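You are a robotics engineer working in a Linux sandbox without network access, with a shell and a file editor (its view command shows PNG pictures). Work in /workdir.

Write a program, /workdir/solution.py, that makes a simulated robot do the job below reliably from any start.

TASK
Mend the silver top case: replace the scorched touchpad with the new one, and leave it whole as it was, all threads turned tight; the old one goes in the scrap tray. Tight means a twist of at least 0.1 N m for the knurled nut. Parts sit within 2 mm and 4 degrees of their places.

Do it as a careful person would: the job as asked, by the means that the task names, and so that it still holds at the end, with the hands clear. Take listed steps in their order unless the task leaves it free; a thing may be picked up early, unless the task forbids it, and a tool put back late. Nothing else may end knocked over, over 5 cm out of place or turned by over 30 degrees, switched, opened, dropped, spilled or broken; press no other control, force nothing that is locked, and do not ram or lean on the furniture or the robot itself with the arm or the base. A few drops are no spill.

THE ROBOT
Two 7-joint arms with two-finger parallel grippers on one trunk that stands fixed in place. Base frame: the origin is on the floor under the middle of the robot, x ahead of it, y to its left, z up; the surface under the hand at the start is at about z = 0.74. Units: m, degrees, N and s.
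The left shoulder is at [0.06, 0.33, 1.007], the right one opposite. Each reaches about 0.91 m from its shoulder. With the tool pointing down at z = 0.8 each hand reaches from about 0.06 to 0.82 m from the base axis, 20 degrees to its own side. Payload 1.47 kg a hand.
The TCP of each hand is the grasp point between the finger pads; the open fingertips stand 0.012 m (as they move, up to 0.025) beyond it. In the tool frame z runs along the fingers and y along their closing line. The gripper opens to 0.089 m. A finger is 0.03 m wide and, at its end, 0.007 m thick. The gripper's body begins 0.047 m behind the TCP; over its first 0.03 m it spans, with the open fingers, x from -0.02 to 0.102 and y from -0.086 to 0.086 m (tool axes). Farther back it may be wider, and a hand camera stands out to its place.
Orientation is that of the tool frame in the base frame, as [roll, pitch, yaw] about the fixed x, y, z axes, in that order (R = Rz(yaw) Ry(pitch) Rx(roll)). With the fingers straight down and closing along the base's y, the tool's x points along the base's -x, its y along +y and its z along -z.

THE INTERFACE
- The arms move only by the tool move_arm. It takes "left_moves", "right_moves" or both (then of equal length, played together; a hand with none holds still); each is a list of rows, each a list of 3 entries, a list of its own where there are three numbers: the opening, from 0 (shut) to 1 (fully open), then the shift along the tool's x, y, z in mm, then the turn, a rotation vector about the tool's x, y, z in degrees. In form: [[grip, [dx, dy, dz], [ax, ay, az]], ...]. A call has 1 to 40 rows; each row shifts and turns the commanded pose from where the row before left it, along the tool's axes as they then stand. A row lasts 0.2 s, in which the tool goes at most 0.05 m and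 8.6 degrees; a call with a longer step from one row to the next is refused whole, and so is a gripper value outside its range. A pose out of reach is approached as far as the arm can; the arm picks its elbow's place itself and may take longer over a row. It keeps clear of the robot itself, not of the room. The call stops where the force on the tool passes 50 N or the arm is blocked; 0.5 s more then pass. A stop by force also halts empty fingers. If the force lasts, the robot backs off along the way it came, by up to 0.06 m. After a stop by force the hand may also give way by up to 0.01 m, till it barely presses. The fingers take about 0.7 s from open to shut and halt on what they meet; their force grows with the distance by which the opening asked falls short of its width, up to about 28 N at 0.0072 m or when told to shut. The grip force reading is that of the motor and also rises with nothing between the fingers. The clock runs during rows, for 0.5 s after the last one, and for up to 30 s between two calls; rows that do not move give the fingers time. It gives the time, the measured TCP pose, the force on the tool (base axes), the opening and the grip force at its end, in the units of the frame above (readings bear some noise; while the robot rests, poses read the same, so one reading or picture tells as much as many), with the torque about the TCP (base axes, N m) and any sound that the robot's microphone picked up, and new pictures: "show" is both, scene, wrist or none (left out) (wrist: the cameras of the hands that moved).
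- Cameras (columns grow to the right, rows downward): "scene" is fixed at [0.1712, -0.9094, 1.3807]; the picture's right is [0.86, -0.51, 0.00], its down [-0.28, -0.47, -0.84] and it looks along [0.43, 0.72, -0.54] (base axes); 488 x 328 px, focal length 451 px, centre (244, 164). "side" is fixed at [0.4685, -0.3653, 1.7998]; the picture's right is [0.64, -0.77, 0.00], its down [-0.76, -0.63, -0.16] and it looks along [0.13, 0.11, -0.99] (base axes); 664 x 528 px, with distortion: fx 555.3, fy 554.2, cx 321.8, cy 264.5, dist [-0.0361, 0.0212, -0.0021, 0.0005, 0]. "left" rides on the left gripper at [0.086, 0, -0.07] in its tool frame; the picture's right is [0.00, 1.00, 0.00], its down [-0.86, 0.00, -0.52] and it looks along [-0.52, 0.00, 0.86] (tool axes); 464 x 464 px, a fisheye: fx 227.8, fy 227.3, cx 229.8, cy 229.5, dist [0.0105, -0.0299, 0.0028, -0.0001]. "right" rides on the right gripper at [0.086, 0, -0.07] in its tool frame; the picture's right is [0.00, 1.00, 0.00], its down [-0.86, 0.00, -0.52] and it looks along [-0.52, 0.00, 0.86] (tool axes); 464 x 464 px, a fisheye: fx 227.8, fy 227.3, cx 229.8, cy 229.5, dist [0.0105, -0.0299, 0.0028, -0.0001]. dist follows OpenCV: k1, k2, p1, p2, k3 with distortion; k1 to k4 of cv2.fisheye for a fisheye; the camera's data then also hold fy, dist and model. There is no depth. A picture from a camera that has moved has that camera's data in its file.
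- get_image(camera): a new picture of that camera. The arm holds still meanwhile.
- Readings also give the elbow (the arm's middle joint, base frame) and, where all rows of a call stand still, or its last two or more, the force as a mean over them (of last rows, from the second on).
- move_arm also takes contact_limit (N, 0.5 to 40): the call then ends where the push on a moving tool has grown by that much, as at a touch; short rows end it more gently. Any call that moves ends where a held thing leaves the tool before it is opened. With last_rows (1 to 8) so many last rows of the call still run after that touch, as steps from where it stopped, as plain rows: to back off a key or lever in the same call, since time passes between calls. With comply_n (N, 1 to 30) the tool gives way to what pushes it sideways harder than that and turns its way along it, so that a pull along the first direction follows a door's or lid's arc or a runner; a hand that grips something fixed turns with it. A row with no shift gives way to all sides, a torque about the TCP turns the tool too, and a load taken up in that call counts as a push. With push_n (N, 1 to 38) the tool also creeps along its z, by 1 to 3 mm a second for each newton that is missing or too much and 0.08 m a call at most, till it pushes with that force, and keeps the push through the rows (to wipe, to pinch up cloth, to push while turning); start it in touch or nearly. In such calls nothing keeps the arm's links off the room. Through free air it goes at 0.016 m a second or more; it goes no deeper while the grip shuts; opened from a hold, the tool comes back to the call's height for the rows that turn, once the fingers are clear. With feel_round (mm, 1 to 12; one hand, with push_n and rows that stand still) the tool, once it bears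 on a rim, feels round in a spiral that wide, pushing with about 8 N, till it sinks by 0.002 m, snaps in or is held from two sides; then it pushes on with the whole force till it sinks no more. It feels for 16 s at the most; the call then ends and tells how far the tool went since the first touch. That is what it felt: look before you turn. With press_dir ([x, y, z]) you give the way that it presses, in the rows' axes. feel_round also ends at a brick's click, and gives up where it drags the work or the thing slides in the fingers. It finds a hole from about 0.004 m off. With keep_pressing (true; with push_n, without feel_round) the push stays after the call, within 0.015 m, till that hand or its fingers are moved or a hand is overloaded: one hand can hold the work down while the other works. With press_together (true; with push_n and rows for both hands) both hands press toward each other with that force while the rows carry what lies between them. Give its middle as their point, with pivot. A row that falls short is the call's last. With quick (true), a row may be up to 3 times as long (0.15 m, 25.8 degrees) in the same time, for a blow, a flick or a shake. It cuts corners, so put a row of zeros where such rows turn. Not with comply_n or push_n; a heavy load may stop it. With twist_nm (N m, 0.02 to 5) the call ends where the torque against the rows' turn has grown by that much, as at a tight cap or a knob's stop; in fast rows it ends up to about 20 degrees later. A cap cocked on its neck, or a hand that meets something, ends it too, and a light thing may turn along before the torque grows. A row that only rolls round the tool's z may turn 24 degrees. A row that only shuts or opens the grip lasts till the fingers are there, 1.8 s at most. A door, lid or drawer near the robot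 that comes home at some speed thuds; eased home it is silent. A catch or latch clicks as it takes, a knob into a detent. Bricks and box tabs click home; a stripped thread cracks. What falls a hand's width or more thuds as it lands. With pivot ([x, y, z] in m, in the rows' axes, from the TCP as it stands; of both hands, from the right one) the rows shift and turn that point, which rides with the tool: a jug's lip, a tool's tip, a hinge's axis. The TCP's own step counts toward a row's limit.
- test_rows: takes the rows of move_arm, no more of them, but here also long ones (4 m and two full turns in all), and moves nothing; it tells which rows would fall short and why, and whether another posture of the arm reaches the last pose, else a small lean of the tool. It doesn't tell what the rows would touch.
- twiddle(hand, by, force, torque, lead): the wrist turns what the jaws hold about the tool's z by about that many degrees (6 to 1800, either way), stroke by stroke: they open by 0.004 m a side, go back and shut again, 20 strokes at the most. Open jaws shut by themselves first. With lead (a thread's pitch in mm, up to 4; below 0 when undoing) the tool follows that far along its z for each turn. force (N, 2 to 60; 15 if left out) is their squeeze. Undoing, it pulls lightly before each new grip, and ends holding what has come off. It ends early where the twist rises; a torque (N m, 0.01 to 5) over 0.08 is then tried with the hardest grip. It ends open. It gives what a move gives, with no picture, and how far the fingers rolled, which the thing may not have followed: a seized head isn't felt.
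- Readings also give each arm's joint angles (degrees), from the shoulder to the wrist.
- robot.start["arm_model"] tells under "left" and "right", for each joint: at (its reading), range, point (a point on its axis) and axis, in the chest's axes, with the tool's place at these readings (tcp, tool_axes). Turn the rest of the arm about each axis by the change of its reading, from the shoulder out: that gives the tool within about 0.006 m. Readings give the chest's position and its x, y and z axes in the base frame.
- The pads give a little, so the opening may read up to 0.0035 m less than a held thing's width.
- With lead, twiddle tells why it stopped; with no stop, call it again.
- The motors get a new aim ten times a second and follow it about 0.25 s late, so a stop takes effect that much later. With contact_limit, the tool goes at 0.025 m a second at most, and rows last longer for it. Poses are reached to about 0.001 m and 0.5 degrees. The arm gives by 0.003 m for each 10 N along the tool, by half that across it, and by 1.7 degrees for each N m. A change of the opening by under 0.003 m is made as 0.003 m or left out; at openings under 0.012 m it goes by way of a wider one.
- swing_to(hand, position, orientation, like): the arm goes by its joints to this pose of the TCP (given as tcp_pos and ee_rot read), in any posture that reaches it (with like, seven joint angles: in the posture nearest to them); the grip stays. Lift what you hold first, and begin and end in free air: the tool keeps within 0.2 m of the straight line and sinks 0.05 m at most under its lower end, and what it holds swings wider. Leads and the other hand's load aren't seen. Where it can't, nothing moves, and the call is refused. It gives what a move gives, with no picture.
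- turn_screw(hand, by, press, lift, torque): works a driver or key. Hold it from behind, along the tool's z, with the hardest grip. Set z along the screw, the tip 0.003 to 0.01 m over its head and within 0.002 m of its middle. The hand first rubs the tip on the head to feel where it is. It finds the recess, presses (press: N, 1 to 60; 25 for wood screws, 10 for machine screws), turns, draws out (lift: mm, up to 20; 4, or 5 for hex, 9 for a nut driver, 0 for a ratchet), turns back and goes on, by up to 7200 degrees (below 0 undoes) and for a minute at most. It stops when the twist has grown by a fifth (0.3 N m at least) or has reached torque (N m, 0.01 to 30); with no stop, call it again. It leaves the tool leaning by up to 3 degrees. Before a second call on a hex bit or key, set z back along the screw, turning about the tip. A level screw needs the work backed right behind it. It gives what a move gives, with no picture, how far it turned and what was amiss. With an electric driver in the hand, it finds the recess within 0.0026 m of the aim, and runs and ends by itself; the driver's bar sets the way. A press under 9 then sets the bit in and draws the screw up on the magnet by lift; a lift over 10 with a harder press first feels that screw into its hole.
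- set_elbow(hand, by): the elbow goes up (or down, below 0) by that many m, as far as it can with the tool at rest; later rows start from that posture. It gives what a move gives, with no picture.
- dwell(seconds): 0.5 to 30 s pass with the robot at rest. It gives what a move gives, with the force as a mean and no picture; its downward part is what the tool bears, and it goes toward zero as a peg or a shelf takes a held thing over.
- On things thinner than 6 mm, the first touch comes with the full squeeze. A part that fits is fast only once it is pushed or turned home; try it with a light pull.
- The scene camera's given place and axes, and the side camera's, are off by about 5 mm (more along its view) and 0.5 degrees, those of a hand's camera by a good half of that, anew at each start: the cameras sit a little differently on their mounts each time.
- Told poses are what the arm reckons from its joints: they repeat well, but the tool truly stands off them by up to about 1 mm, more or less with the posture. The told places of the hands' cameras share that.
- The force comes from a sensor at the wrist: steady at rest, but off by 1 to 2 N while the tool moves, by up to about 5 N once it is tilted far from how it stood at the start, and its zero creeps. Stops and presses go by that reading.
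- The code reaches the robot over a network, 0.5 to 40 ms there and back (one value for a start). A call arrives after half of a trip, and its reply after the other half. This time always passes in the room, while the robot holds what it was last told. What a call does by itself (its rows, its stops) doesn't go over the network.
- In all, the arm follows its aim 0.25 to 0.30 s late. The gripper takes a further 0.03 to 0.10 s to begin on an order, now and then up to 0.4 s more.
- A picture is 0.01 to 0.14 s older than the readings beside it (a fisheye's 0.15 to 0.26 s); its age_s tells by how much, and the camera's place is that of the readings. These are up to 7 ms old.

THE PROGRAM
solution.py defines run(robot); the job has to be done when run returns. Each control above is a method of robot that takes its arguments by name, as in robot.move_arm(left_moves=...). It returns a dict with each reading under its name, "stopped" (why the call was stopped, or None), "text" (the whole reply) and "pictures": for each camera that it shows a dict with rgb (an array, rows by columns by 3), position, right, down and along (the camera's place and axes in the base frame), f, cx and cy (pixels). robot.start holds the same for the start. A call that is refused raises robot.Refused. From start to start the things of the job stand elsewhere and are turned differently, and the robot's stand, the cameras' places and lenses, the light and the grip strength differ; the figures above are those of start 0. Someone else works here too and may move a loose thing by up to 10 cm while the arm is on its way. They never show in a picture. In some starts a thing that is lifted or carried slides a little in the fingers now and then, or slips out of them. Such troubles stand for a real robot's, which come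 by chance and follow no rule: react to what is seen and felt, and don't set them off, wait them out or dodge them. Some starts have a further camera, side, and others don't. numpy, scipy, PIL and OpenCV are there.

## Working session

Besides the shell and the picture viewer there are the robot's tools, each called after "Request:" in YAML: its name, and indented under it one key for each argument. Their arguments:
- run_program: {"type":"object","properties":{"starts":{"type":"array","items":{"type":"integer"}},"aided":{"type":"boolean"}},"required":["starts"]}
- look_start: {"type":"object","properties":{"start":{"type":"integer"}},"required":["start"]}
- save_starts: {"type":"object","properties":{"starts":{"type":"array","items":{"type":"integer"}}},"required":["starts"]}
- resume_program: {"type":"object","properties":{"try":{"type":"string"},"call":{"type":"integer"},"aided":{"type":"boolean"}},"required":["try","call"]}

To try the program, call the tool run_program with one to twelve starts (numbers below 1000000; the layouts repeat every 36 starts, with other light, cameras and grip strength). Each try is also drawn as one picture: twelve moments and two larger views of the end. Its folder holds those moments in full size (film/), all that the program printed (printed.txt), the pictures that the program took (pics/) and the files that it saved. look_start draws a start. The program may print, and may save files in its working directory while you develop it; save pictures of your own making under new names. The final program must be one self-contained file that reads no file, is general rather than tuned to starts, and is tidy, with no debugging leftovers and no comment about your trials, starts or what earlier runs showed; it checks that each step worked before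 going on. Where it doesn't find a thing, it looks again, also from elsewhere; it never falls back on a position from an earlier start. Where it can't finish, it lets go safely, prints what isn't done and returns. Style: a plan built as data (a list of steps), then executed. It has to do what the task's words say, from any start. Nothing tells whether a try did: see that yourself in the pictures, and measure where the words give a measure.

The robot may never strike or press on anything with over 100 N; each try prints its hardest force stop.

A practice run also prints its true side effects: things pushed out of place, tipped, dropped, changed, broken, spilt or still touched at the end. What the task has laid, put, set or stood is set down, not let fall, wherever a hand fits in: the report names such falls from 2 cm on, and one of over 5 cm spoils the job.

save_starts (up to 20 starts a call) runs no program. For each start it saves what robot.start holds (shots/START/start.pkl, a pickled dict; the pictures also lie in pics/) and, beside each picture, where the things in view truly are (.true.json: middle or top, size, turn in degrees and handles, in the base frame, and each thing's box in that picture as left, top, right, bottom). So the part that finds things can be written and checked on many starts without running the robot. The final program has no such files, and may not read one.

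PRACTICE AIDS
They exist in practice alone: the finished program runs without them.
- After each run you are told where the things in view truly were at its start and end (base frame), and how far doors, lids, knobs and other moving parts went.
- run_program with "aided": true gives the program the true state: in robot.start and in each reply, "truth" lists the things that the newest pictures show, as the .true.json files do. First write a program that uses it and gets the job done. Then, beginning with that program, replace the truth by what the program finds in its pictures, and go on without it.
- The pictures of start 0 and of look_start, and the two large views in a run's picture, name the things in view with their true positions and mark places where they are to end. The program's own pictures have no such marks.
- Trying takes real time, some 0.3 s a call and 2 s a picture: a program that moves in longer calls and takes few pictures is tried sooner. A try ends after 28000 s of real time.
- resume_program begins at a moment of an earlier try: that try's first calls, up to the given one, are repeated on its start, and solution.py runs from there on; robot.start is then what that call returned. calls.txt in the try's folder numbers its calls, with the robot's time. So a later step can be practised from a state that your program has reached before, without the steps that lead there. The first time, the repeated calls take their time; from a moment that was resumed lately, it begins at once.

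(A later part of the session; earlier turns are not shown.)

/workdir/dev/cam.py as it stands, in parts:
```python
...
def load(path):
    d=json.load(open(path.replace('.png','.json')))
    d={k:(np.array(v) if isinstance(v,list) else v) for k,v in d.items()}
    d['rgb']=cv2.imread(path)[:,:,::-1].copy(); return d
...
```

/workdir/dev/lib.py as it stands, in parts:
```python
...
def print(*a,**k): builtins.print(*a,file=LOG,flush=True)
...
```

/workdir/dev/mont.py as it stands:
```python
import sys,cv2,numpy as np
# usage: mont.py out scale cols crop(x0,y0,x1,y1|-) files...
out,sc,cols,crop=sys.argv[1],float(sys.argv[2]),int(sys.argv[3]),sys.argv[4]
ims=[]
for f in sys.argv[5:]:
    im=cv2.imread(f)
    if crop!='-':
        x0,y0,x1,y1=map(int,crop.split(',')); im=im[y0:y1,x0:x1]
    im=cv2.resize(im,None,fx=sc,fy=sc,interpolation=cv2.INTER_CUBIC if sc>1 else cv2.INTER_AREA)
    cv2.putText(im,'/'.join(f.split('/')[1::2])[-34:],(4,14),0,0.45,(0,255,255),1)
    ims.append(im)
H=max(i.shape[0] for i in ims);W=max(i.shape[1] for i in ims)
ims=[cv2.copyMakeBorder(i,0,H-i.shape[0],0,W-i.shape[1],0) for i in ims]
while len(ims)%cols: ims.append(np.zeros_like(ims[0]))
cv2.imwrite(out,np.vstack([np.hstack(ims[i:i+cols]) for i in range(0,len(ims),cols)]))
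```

View /tmp/v/a.png

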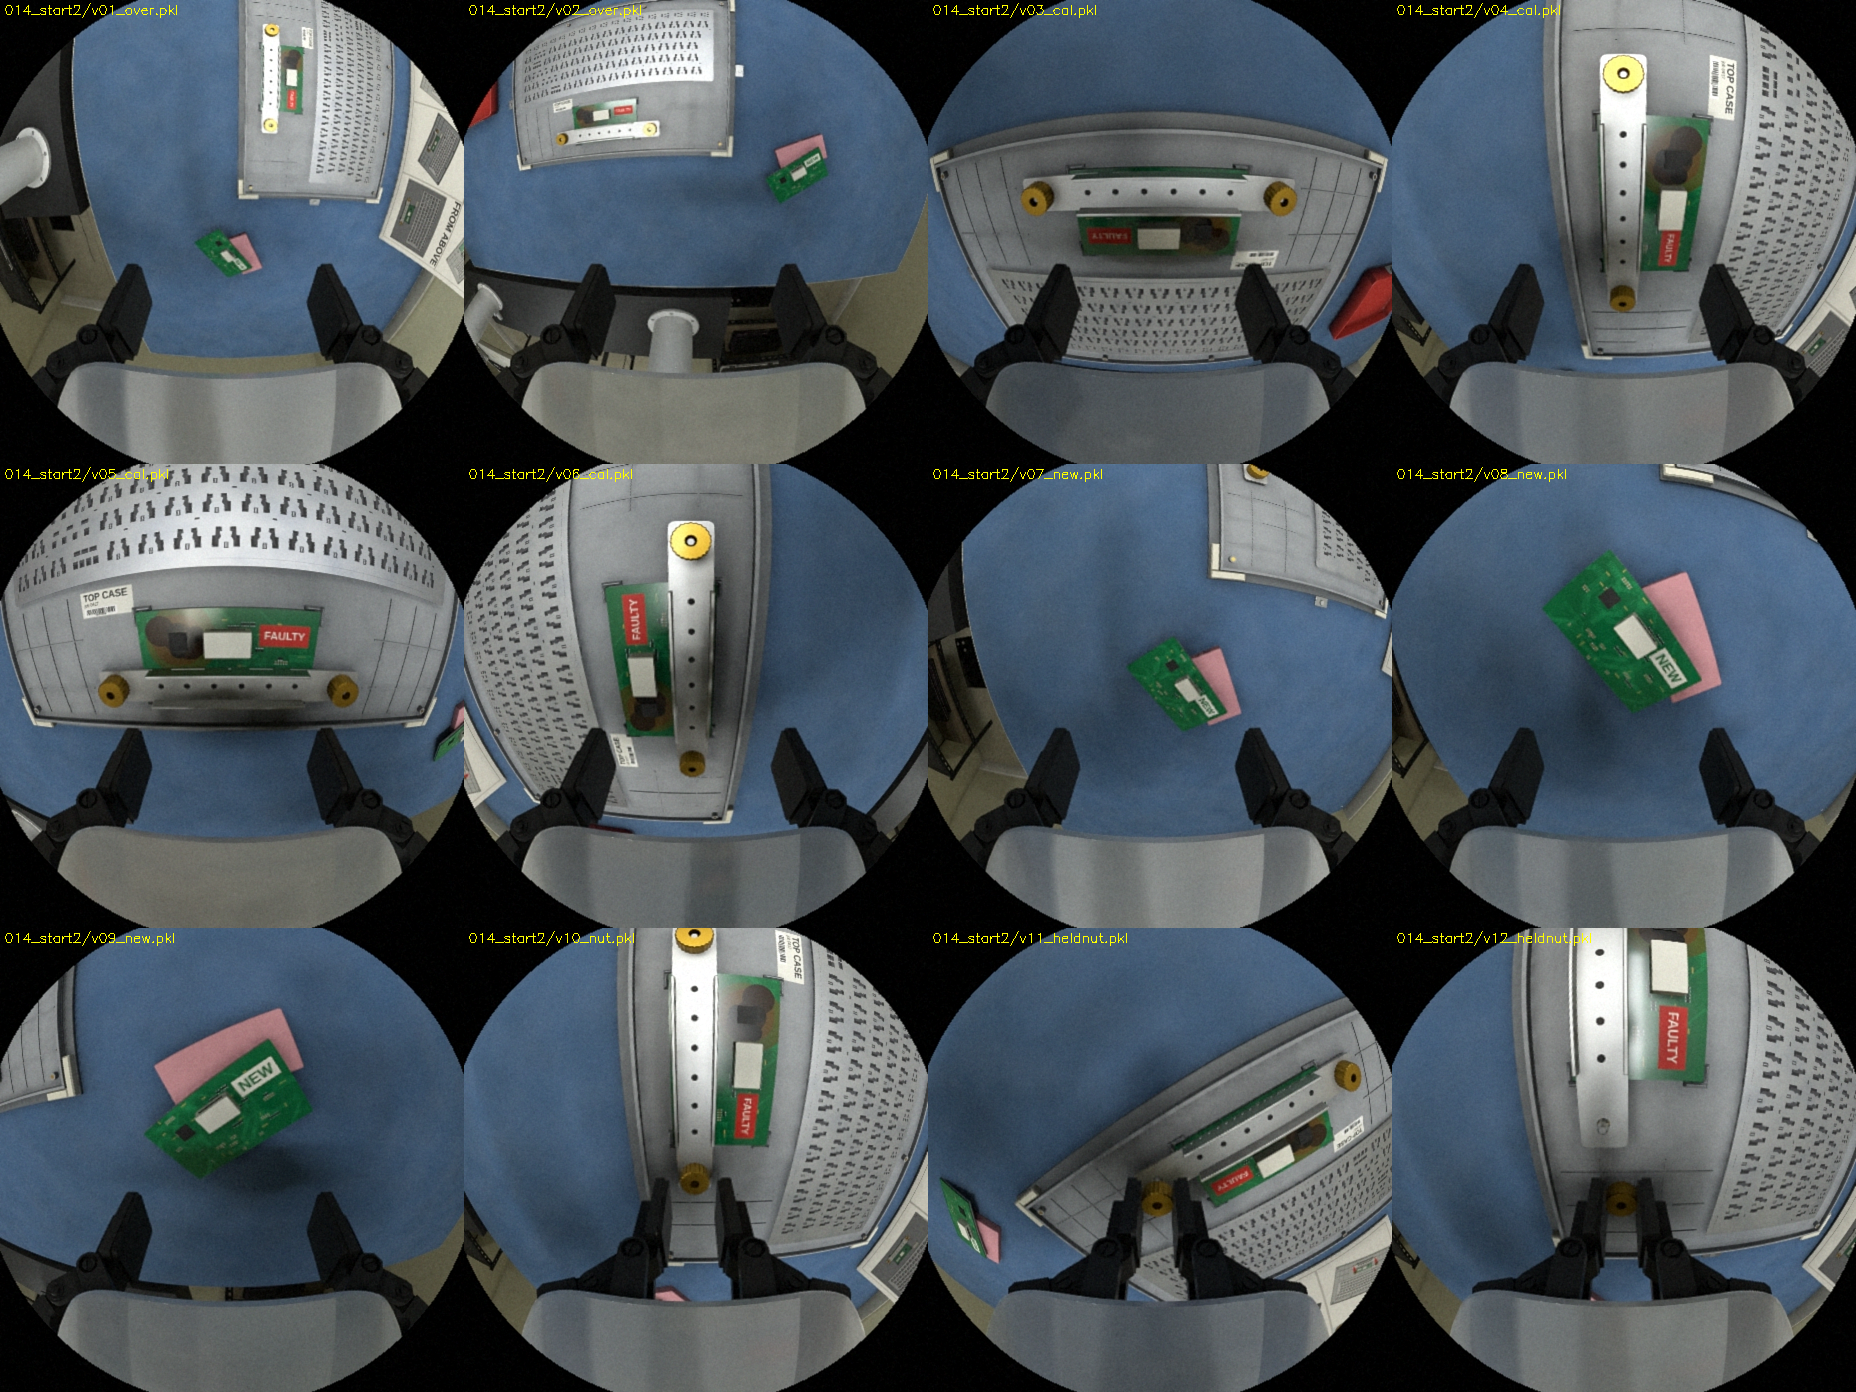

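View /tmp/v/b.png

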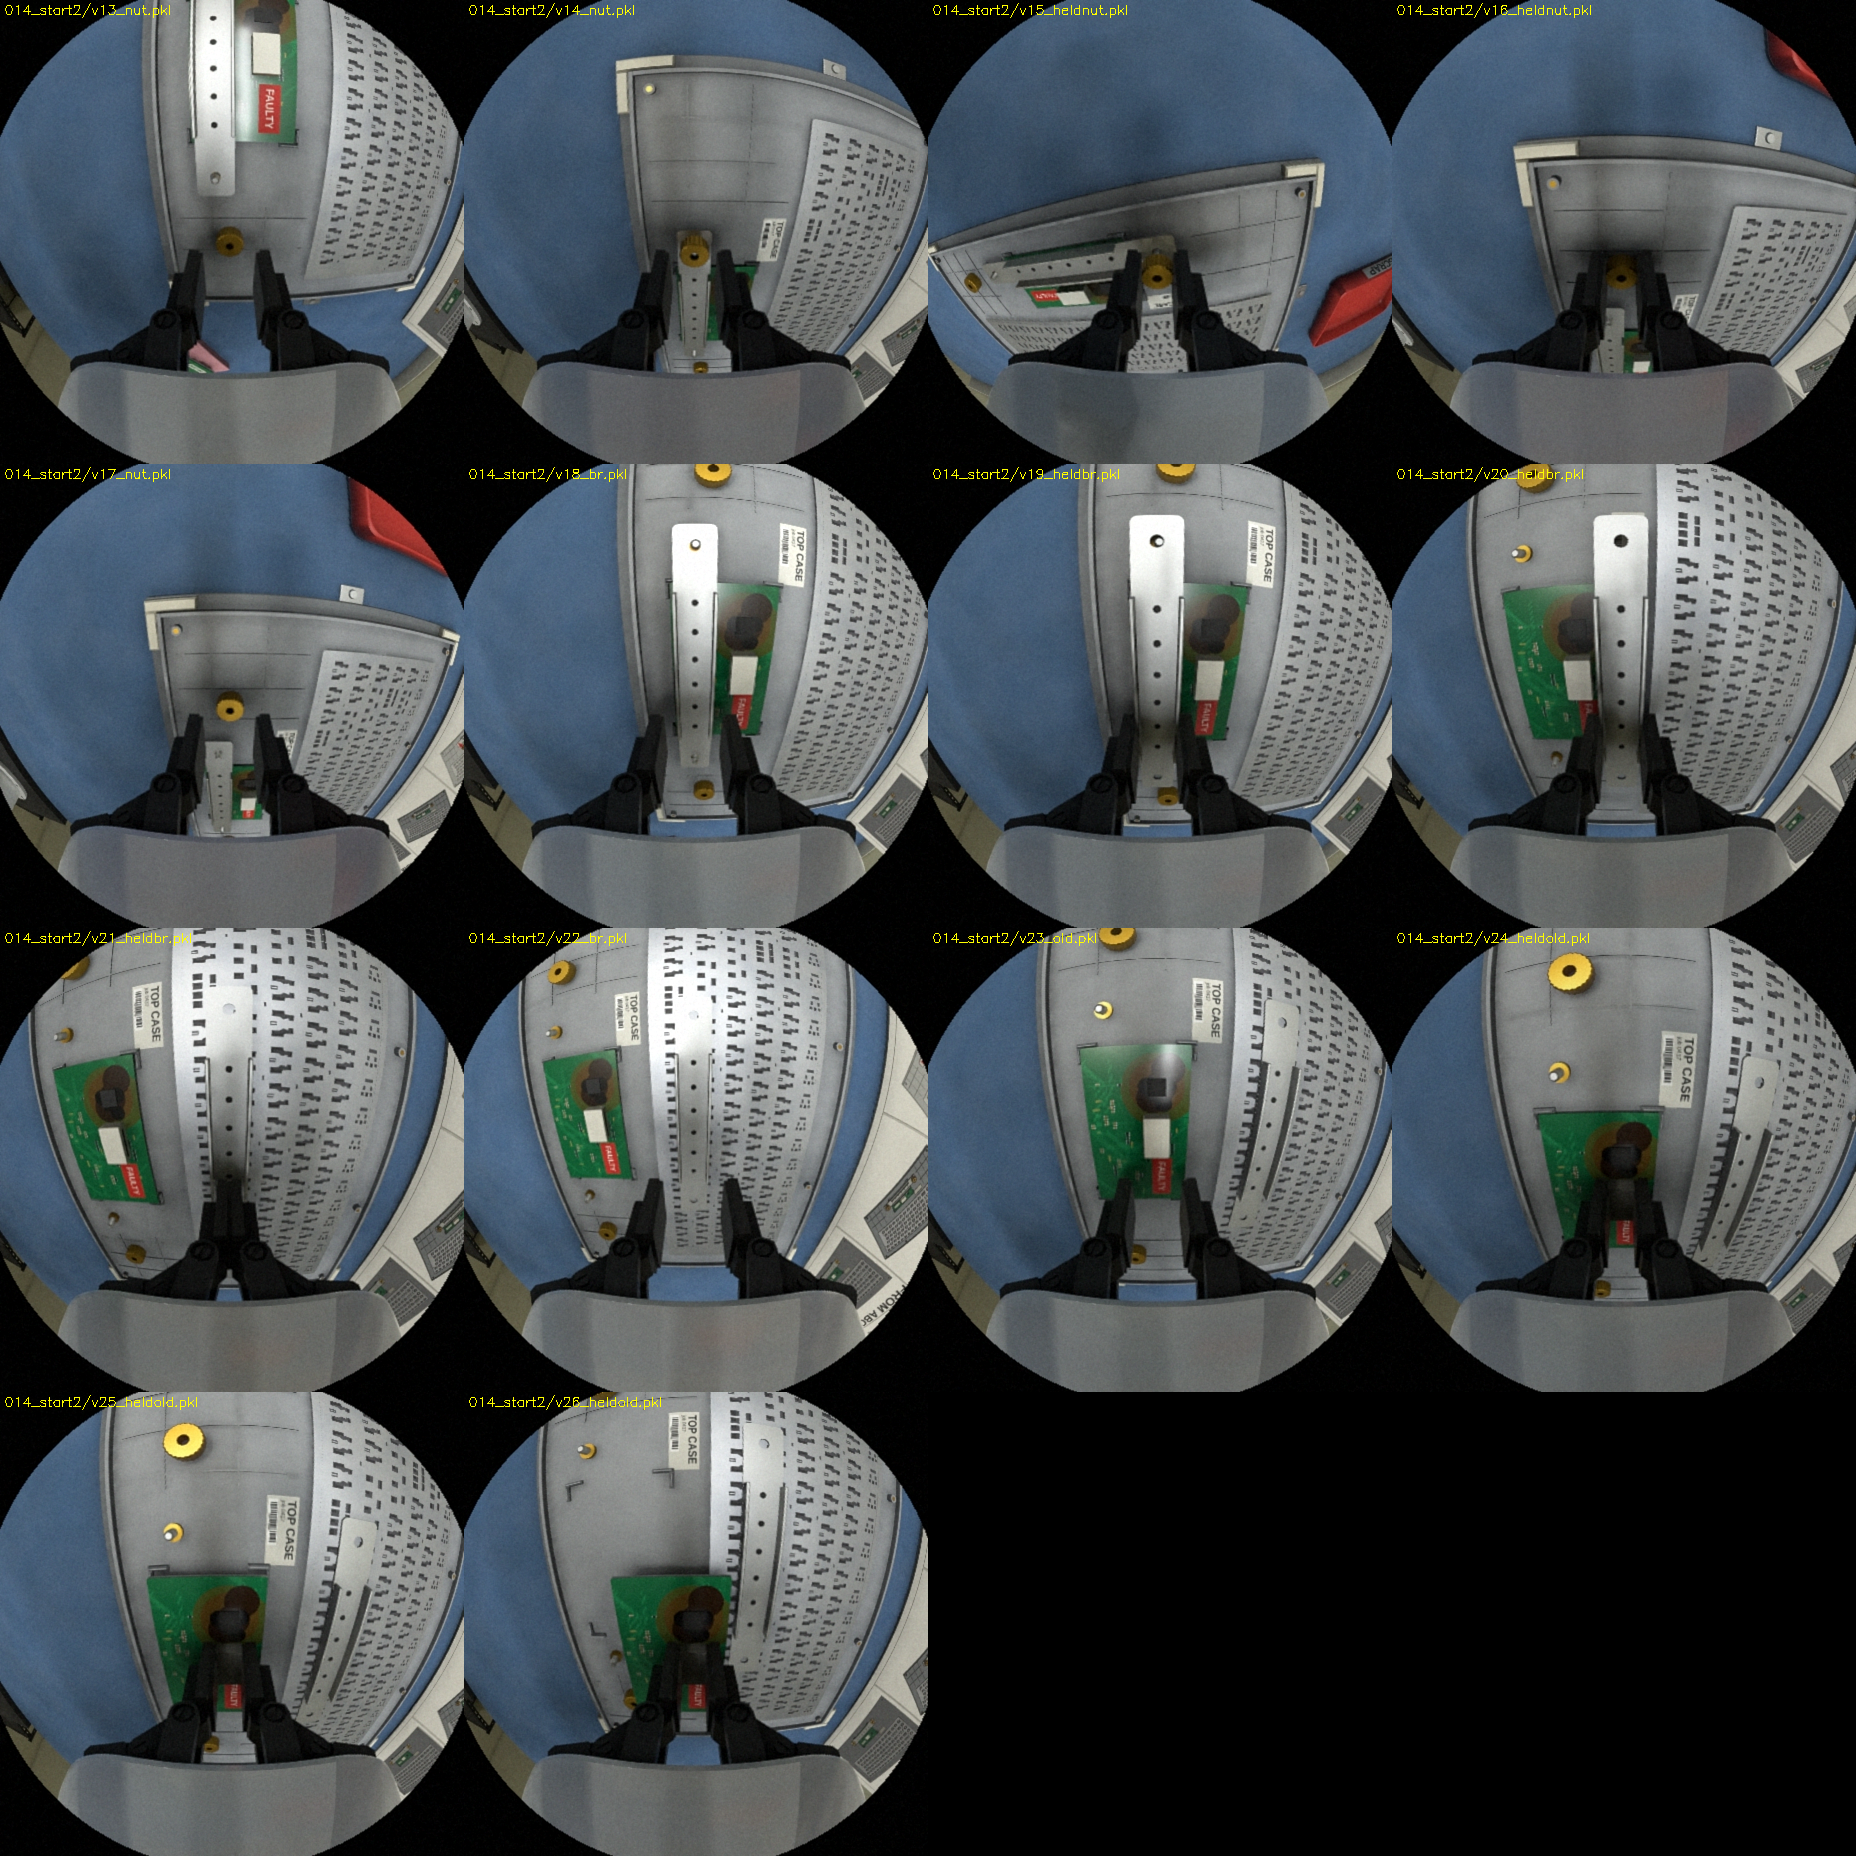

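```bash
cd /workdir; for s in 2 8 12 13; do grep -h "^touch (" runs/014_start$s/log.txt | cut -c1-120; done; head -c 1500 all_truth.txt; echo; grep -h "turned\|shut" runs/014_start2/log.txt | head -6 | cut -c1-200; python - <<'E'
import json,glob,numpy as np
for s in range(36):
    T={}
    for f in glob.glob(f'shots/{s}/pics/*.true.json'):
        for t in json.load(open(f))['things']:
            if 'centre' in t: T[t['name']]=t
    B=np.array(T['touchpad bracket']['centre']); n=T['new touchpad']
    print(s,B[:2],np.round(np.array(n['centre'])-B*[1,1,0],3),n['yaw'],n['tilt'],np.round(np.array(T['pink foam rest']['centre'])-B*[1,1,0],3),np.round(np.array(T['scrap tray']['centre'])-B*[1,1,0],3),T['scrap tray']['yaw'],[k for k in T if k not in('touchpad bracket','new touchpad','pink foam rest','scrap tray','knurled nut','scorched touchpad','silver top case')])
E
```

```text
touch (0, -0.07) t 56.6 p [ 0.5039 -0.3204  0.7885] [-180.0, 0.1, 89.9] F [-0.1  0.   0.1] T [0.01, -0.03, 0.0] w 0.0 gf
touch (0.008, -0.115) t 63.8 p [ 0.5125 -0.3654  0.7718] [-180.0, 0.1, 89.9] F [ 0.1 -0.2  0.2] T [0.03, 0.02, -0.01] w 
touch (0.03, -0.072) t 71.3 p [ 0.5336 -0.3218  0.7718] [-180.0, 0.1, 89.9] F [-0.4  0.   0.4] T [0.01, -0.04, 0.0] w 0.
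touch (0.09, -0.029) t 78.4 p [ 0.5941 -0.2786  0.7747] [-180.0, 0.1, 89.9] F [-0.4 -0.5  0.8] T [0.07, -0.01, 0.0] w 0.
touch (-0.033, -0.1) t 85.0 p [ 0.4708 -0.3506  0.7768] [180.0, 0.1, 89.9] F [ 0.1 -0.1  0.4] T [0.02, 0.0, 0.0] w 0.0 g
touch (0, 0) t 91.3 p [ 0.5043 -0.2501  0.7779] [180.0, 0.1, 89.9] F [ 0.  -0.1  0.6] T [0.01, 0.02, 0.0] w 0.0 gf 22.9 
touch (0, -0.07) t 57.5 p [ 0.5047 -0.32    0.788 ] [-179.9, 0.0, 90.0] F [0.1 0.  0.1] T [0.0, 0.0, -0.01] w 0.0 gf 22.
touch (0.008, -0.115) t 64.8 p [ 0.512  -0.3655  0.7714] [-179.9, 0.0, 90.0] F [-0.1  0.1  0.1] T [-0.02, -0.05, 0.0] w 
touch (0.03, -0.072) t 72.3 p [ 0.5338 -0.3211  0.7712] [-179.9, 0.0, 90.0] F [-0.4 -0.1  0.1] T [0.0, -0.08, -0.01] w 0
touch (0.09, -0.029) t 79.3 p [ 0.594  -0.2791  0.7741] [-179.9, 0.0, 90.0] F [-0.2  0.   0.2] T [-0.01, -0.02, -0.01] w
touch (-0.033, -0.1) t 86.0 p [ 0.4712 -0.35    0.7764] [-179.9, 0.0, 90.0] F [0.  0.2 0. ] T [-0.04, -0.02, 0.0] w 0.0 
touch (0, 0) t 92.4 p [ 0.504  -0.2496  0.7774] [-179.9, 0.0, 90.0] F [-0.2 -0.2 -0.1] T [0.0, -0.01, -0.01] w 0.0 gf 23
0 ['scene', 'right', 'left', 'side'] [0.4609, -0.0405, 1.0118] [0.3756, -0.3291, 1.0667] [-0.0, -0.0, 1.0069]
      knurled nut [0.504, -0.32, 0.758] [0.018, 0.018, 0.011] -90.0 0 [0.753, 0.764]
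      knurled nut [0.504, -0.18, 0.758] [0.018, 0.018, 0.011] -90.0 0 [0.753, 0.764]
      new touchpad [0.668, -0.532, 0.746] [0.1, 0.058, 0.012] 76.0 0 [0.74, 0.752]
      pink foam rest [0.515, -0.525, 0.745] [0.084, 0.04, 0.01] -90.0 0 [0.74, 0.75]
      scorched touchpad [0.52, -0.25, 0.753] [0.1, 0.058, 0.012] -90.0 0 [0.747, 0.759]
      scrap tray [0.64, 0.06, 0.752] [0.16, 0.11, 0.024] -90.0 0 [0.74, 0.764]
      silver top case [0.59, -0.25, 0.752] [0.354, 0.24, 0.016] -90.0 0 [0.744, 0.759]
      touchpad bracket [0.504, -0.25, 0.756] [0.164, 0.022, 0.01] -90.0 0 [0.751, 0.761]
1 ['scene', 'right', 'left', 'side'] [0.4624, -0.0101, 1.0419] [0.3092, -0.4455, 1.0279] [0.0, 0.0, 1.0071]
      knurled nut [0.554, -0.37, 0.758] [0.018, 0.018, 0.011] -90.0 0 [0.753, 0.764]
      knurled nut [0.554, -0.23, 0.758] [0.018, 0.018, 0.011] -90.0 0 [0.753, 0.764]
      new touchpad [0.51, -0.613, 0.754] [0.1, 0.058, 0.012] -20.0 9 [0.74, 0.768]
      pink foam rest [0.472, -0.612, 0.745] [0.084, 0.04, 0.01] -57.0 0 [0.74, 0.75]
      scorched touchpad [0.57, -0.3, 0.753] [0.1, 0.058, 0.012] -90.0 0 [0.747, 0.759]
      scrap tray [0.69, 0.01, 0.752] [0.16, 0.11, 0.024] -90.0 0 [0.74, 0.764]
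      touchpad bracket [0.554, -0.3, 0.756] [0.164, 0.022, 0.01] -90.0 0 [0.751, 0.761]
2 ['scene
shut t 100.2 p [ 0.503  -0.3196  0.7809] [179.9, 0.0, -153.7] F [-0.1  0.   0.4] T [-0.02, -0.01, 0.0] w 0.018 gf 28.0 j7 130.5 stop 
turned t 103.3 p [ 0.5034 -0.3193  0.7816] [179.9, -0.1, 146.4] F [-0.1 -0.7  0.3] T [0.01, 0.03, 0.02] w 0.018 gf 28.0 j7 -147.1 stop 
shut t 109.1 p [ 0.5036 -0.3195  0.7823] [-179.8, 0.1, -153.6] F [ 0.1 -0.4  0.4] T [0.03, -0.04, -0.01] w 0.018 gf 27.7 j7 130.7 stop 
turned t 112.3 p [ 0.5036 -0.3189  0.7829] [-179.9, 0.1, 146.4] F [-0.6 -0.9  3. ] T [0.01, 0.03, -0.01] w 0.018 gf 27.9 j7 -145.8 stop 
shut t 118.2 p [ 0.5036 -0.3191  0.7827] [179.9, -0.3, -153.7] F [-0.8  0.1  0. ] T [0.03, -0.01, -0.01] w 0.018 gf 28.1 j7 131.5 stop 
turned t 121.3 p [ 0.5035 -0.3188  0.7835] [-179.8, 0.1, 146.4] F [-1.  -0.5  2.8] T [0.0, 0.01, 0.02] w 0.018 gf 28.3 j7 -145.7 stop 
0 [ 0.504 -0.25 ] [ 0.164 -0.282  0.746] 76.0 0 [ 0.011 -0.275  0.745] [0.136 0.31  0.752] -90.0 []
1 [ 0.554 -0.3  ] [-0.044 -0.313  0.754] -20.0 9 [-0.082 -0.312  0.745] [0.136 0.31  0.752] -90.0 []
2 [ 0.504 -0.25 ] [-0.066 -0.295  0.753] -53.0 11 [-0.029 -0.295  0.745] [0.136 0.31  0.752] -90.0 []
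3 [ 0.554 -0.3  ] [-0.085 -0.306  0.746] 35.0 0 [ 0.011 -0.275  0.745] [0.136 0.31  0.752] -90.0 []
4 [ 0.604 -0.3  ] [-0.113 -0.22   0.746] -108.0 0 [ 0.011 -0.275  0.745] [0.136 0.31  0.752] -90.0 []
5 [ 0.504 -0.35 ] [-0.181 -0.17   0.746] -39.0 0 [ 0.011 -0.275  0.745] [0.136 0.31  0.752] -90.0 []
6 [ 0.504 -0.25 ] [ 0.072 -0.286  0.752] 90.0 9 [ 0.028 -0.274  0.745] [0.136 0.31  0.752] -90.0 []
7 [ 0.504 -0.25 ] [-0.083 -0.25   0.746] -92.0 0 [ 0.011 -0.275  0.745] [0.136 0.31  0.752] -90.0 []Traceback (most recent call last):
  File "<stdin>", line 8, in <module>
KeyError: 'scrap tray'
```

```bash
cd /workdir; python dev/mont.py /tmp/v/a.png 0.45 9 - $(for s in $(seq 0 35); do echo shots/$s/pics/000_right.png; done)
```

```text
(no output)
```

View /tmp/v/a.png

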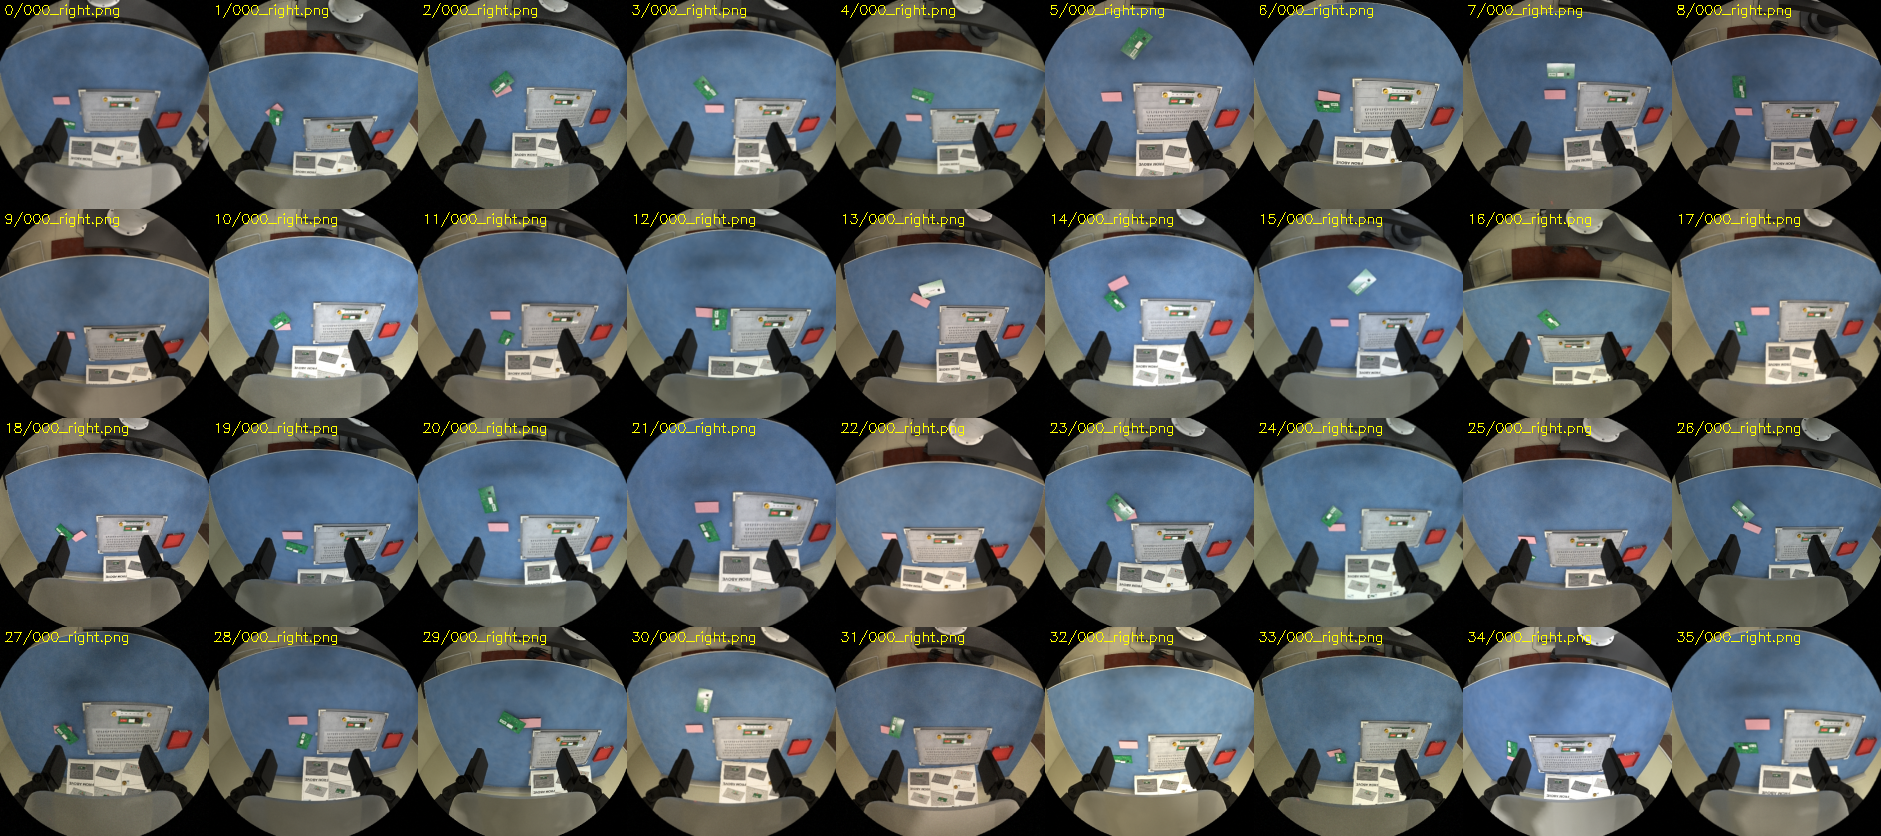

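```bash
cd /workdir; cat > dev/crop.py <<'E'
import pickle,sys,cv2,numpy as np
# crop.py out scale cols file:x,y,w,h ...
out,sc,cols=sys.argv[1],float(sys.argv[2]),int(sys.argv[3]); ims=[]
for a in sys.argv[4:]:
    f,c=a.split(':'); x,y,w,h=map(int,c.split(','))
    im=cv2.imread(f) if f.endswith('png') else np.ascontiguousarray(pickle.load(open(f,'rb'))['pic']['rgb'][:,:,::-1])
    ims.append(cv2.resize(im[y:y+h,x:x+w],None,fx=sc,fy=sc,interpolation=cv2.INTER_CUBIC))
H=max(i.shape[0] for i in ims);W=max(i.shape[1] for i in ims)
ims=[cv2.copyMakeBorder(i,0,H-i.shape[0],0,W-i.shape[1],0) for i in ims]
while len(ims)%cols: ims.append(np.zeros_like(ims[0]))
cv2.imwrite(out,np.vstack([np.hstack(ims[i:i+cols]) for i in range(0,len(ims),cols)]))
E
R=runs/014_start; python dev/crop.py /tmp/v/a.png 3 3 ${R}2/v09_new.pkl:130,70,200,200 ${R}2/v25_heldold.pkl:120,110,200,200 ${R}2/v26_heldold.pkl:80,30,200,200 ${R}13/v08_new.pkl:130,70,200,200 ${R}12/v25_heldold.pkl:120,110,200,200 ${R}13/v03_cal.pkl:80,120,200,200
```

```text
(no output)
```

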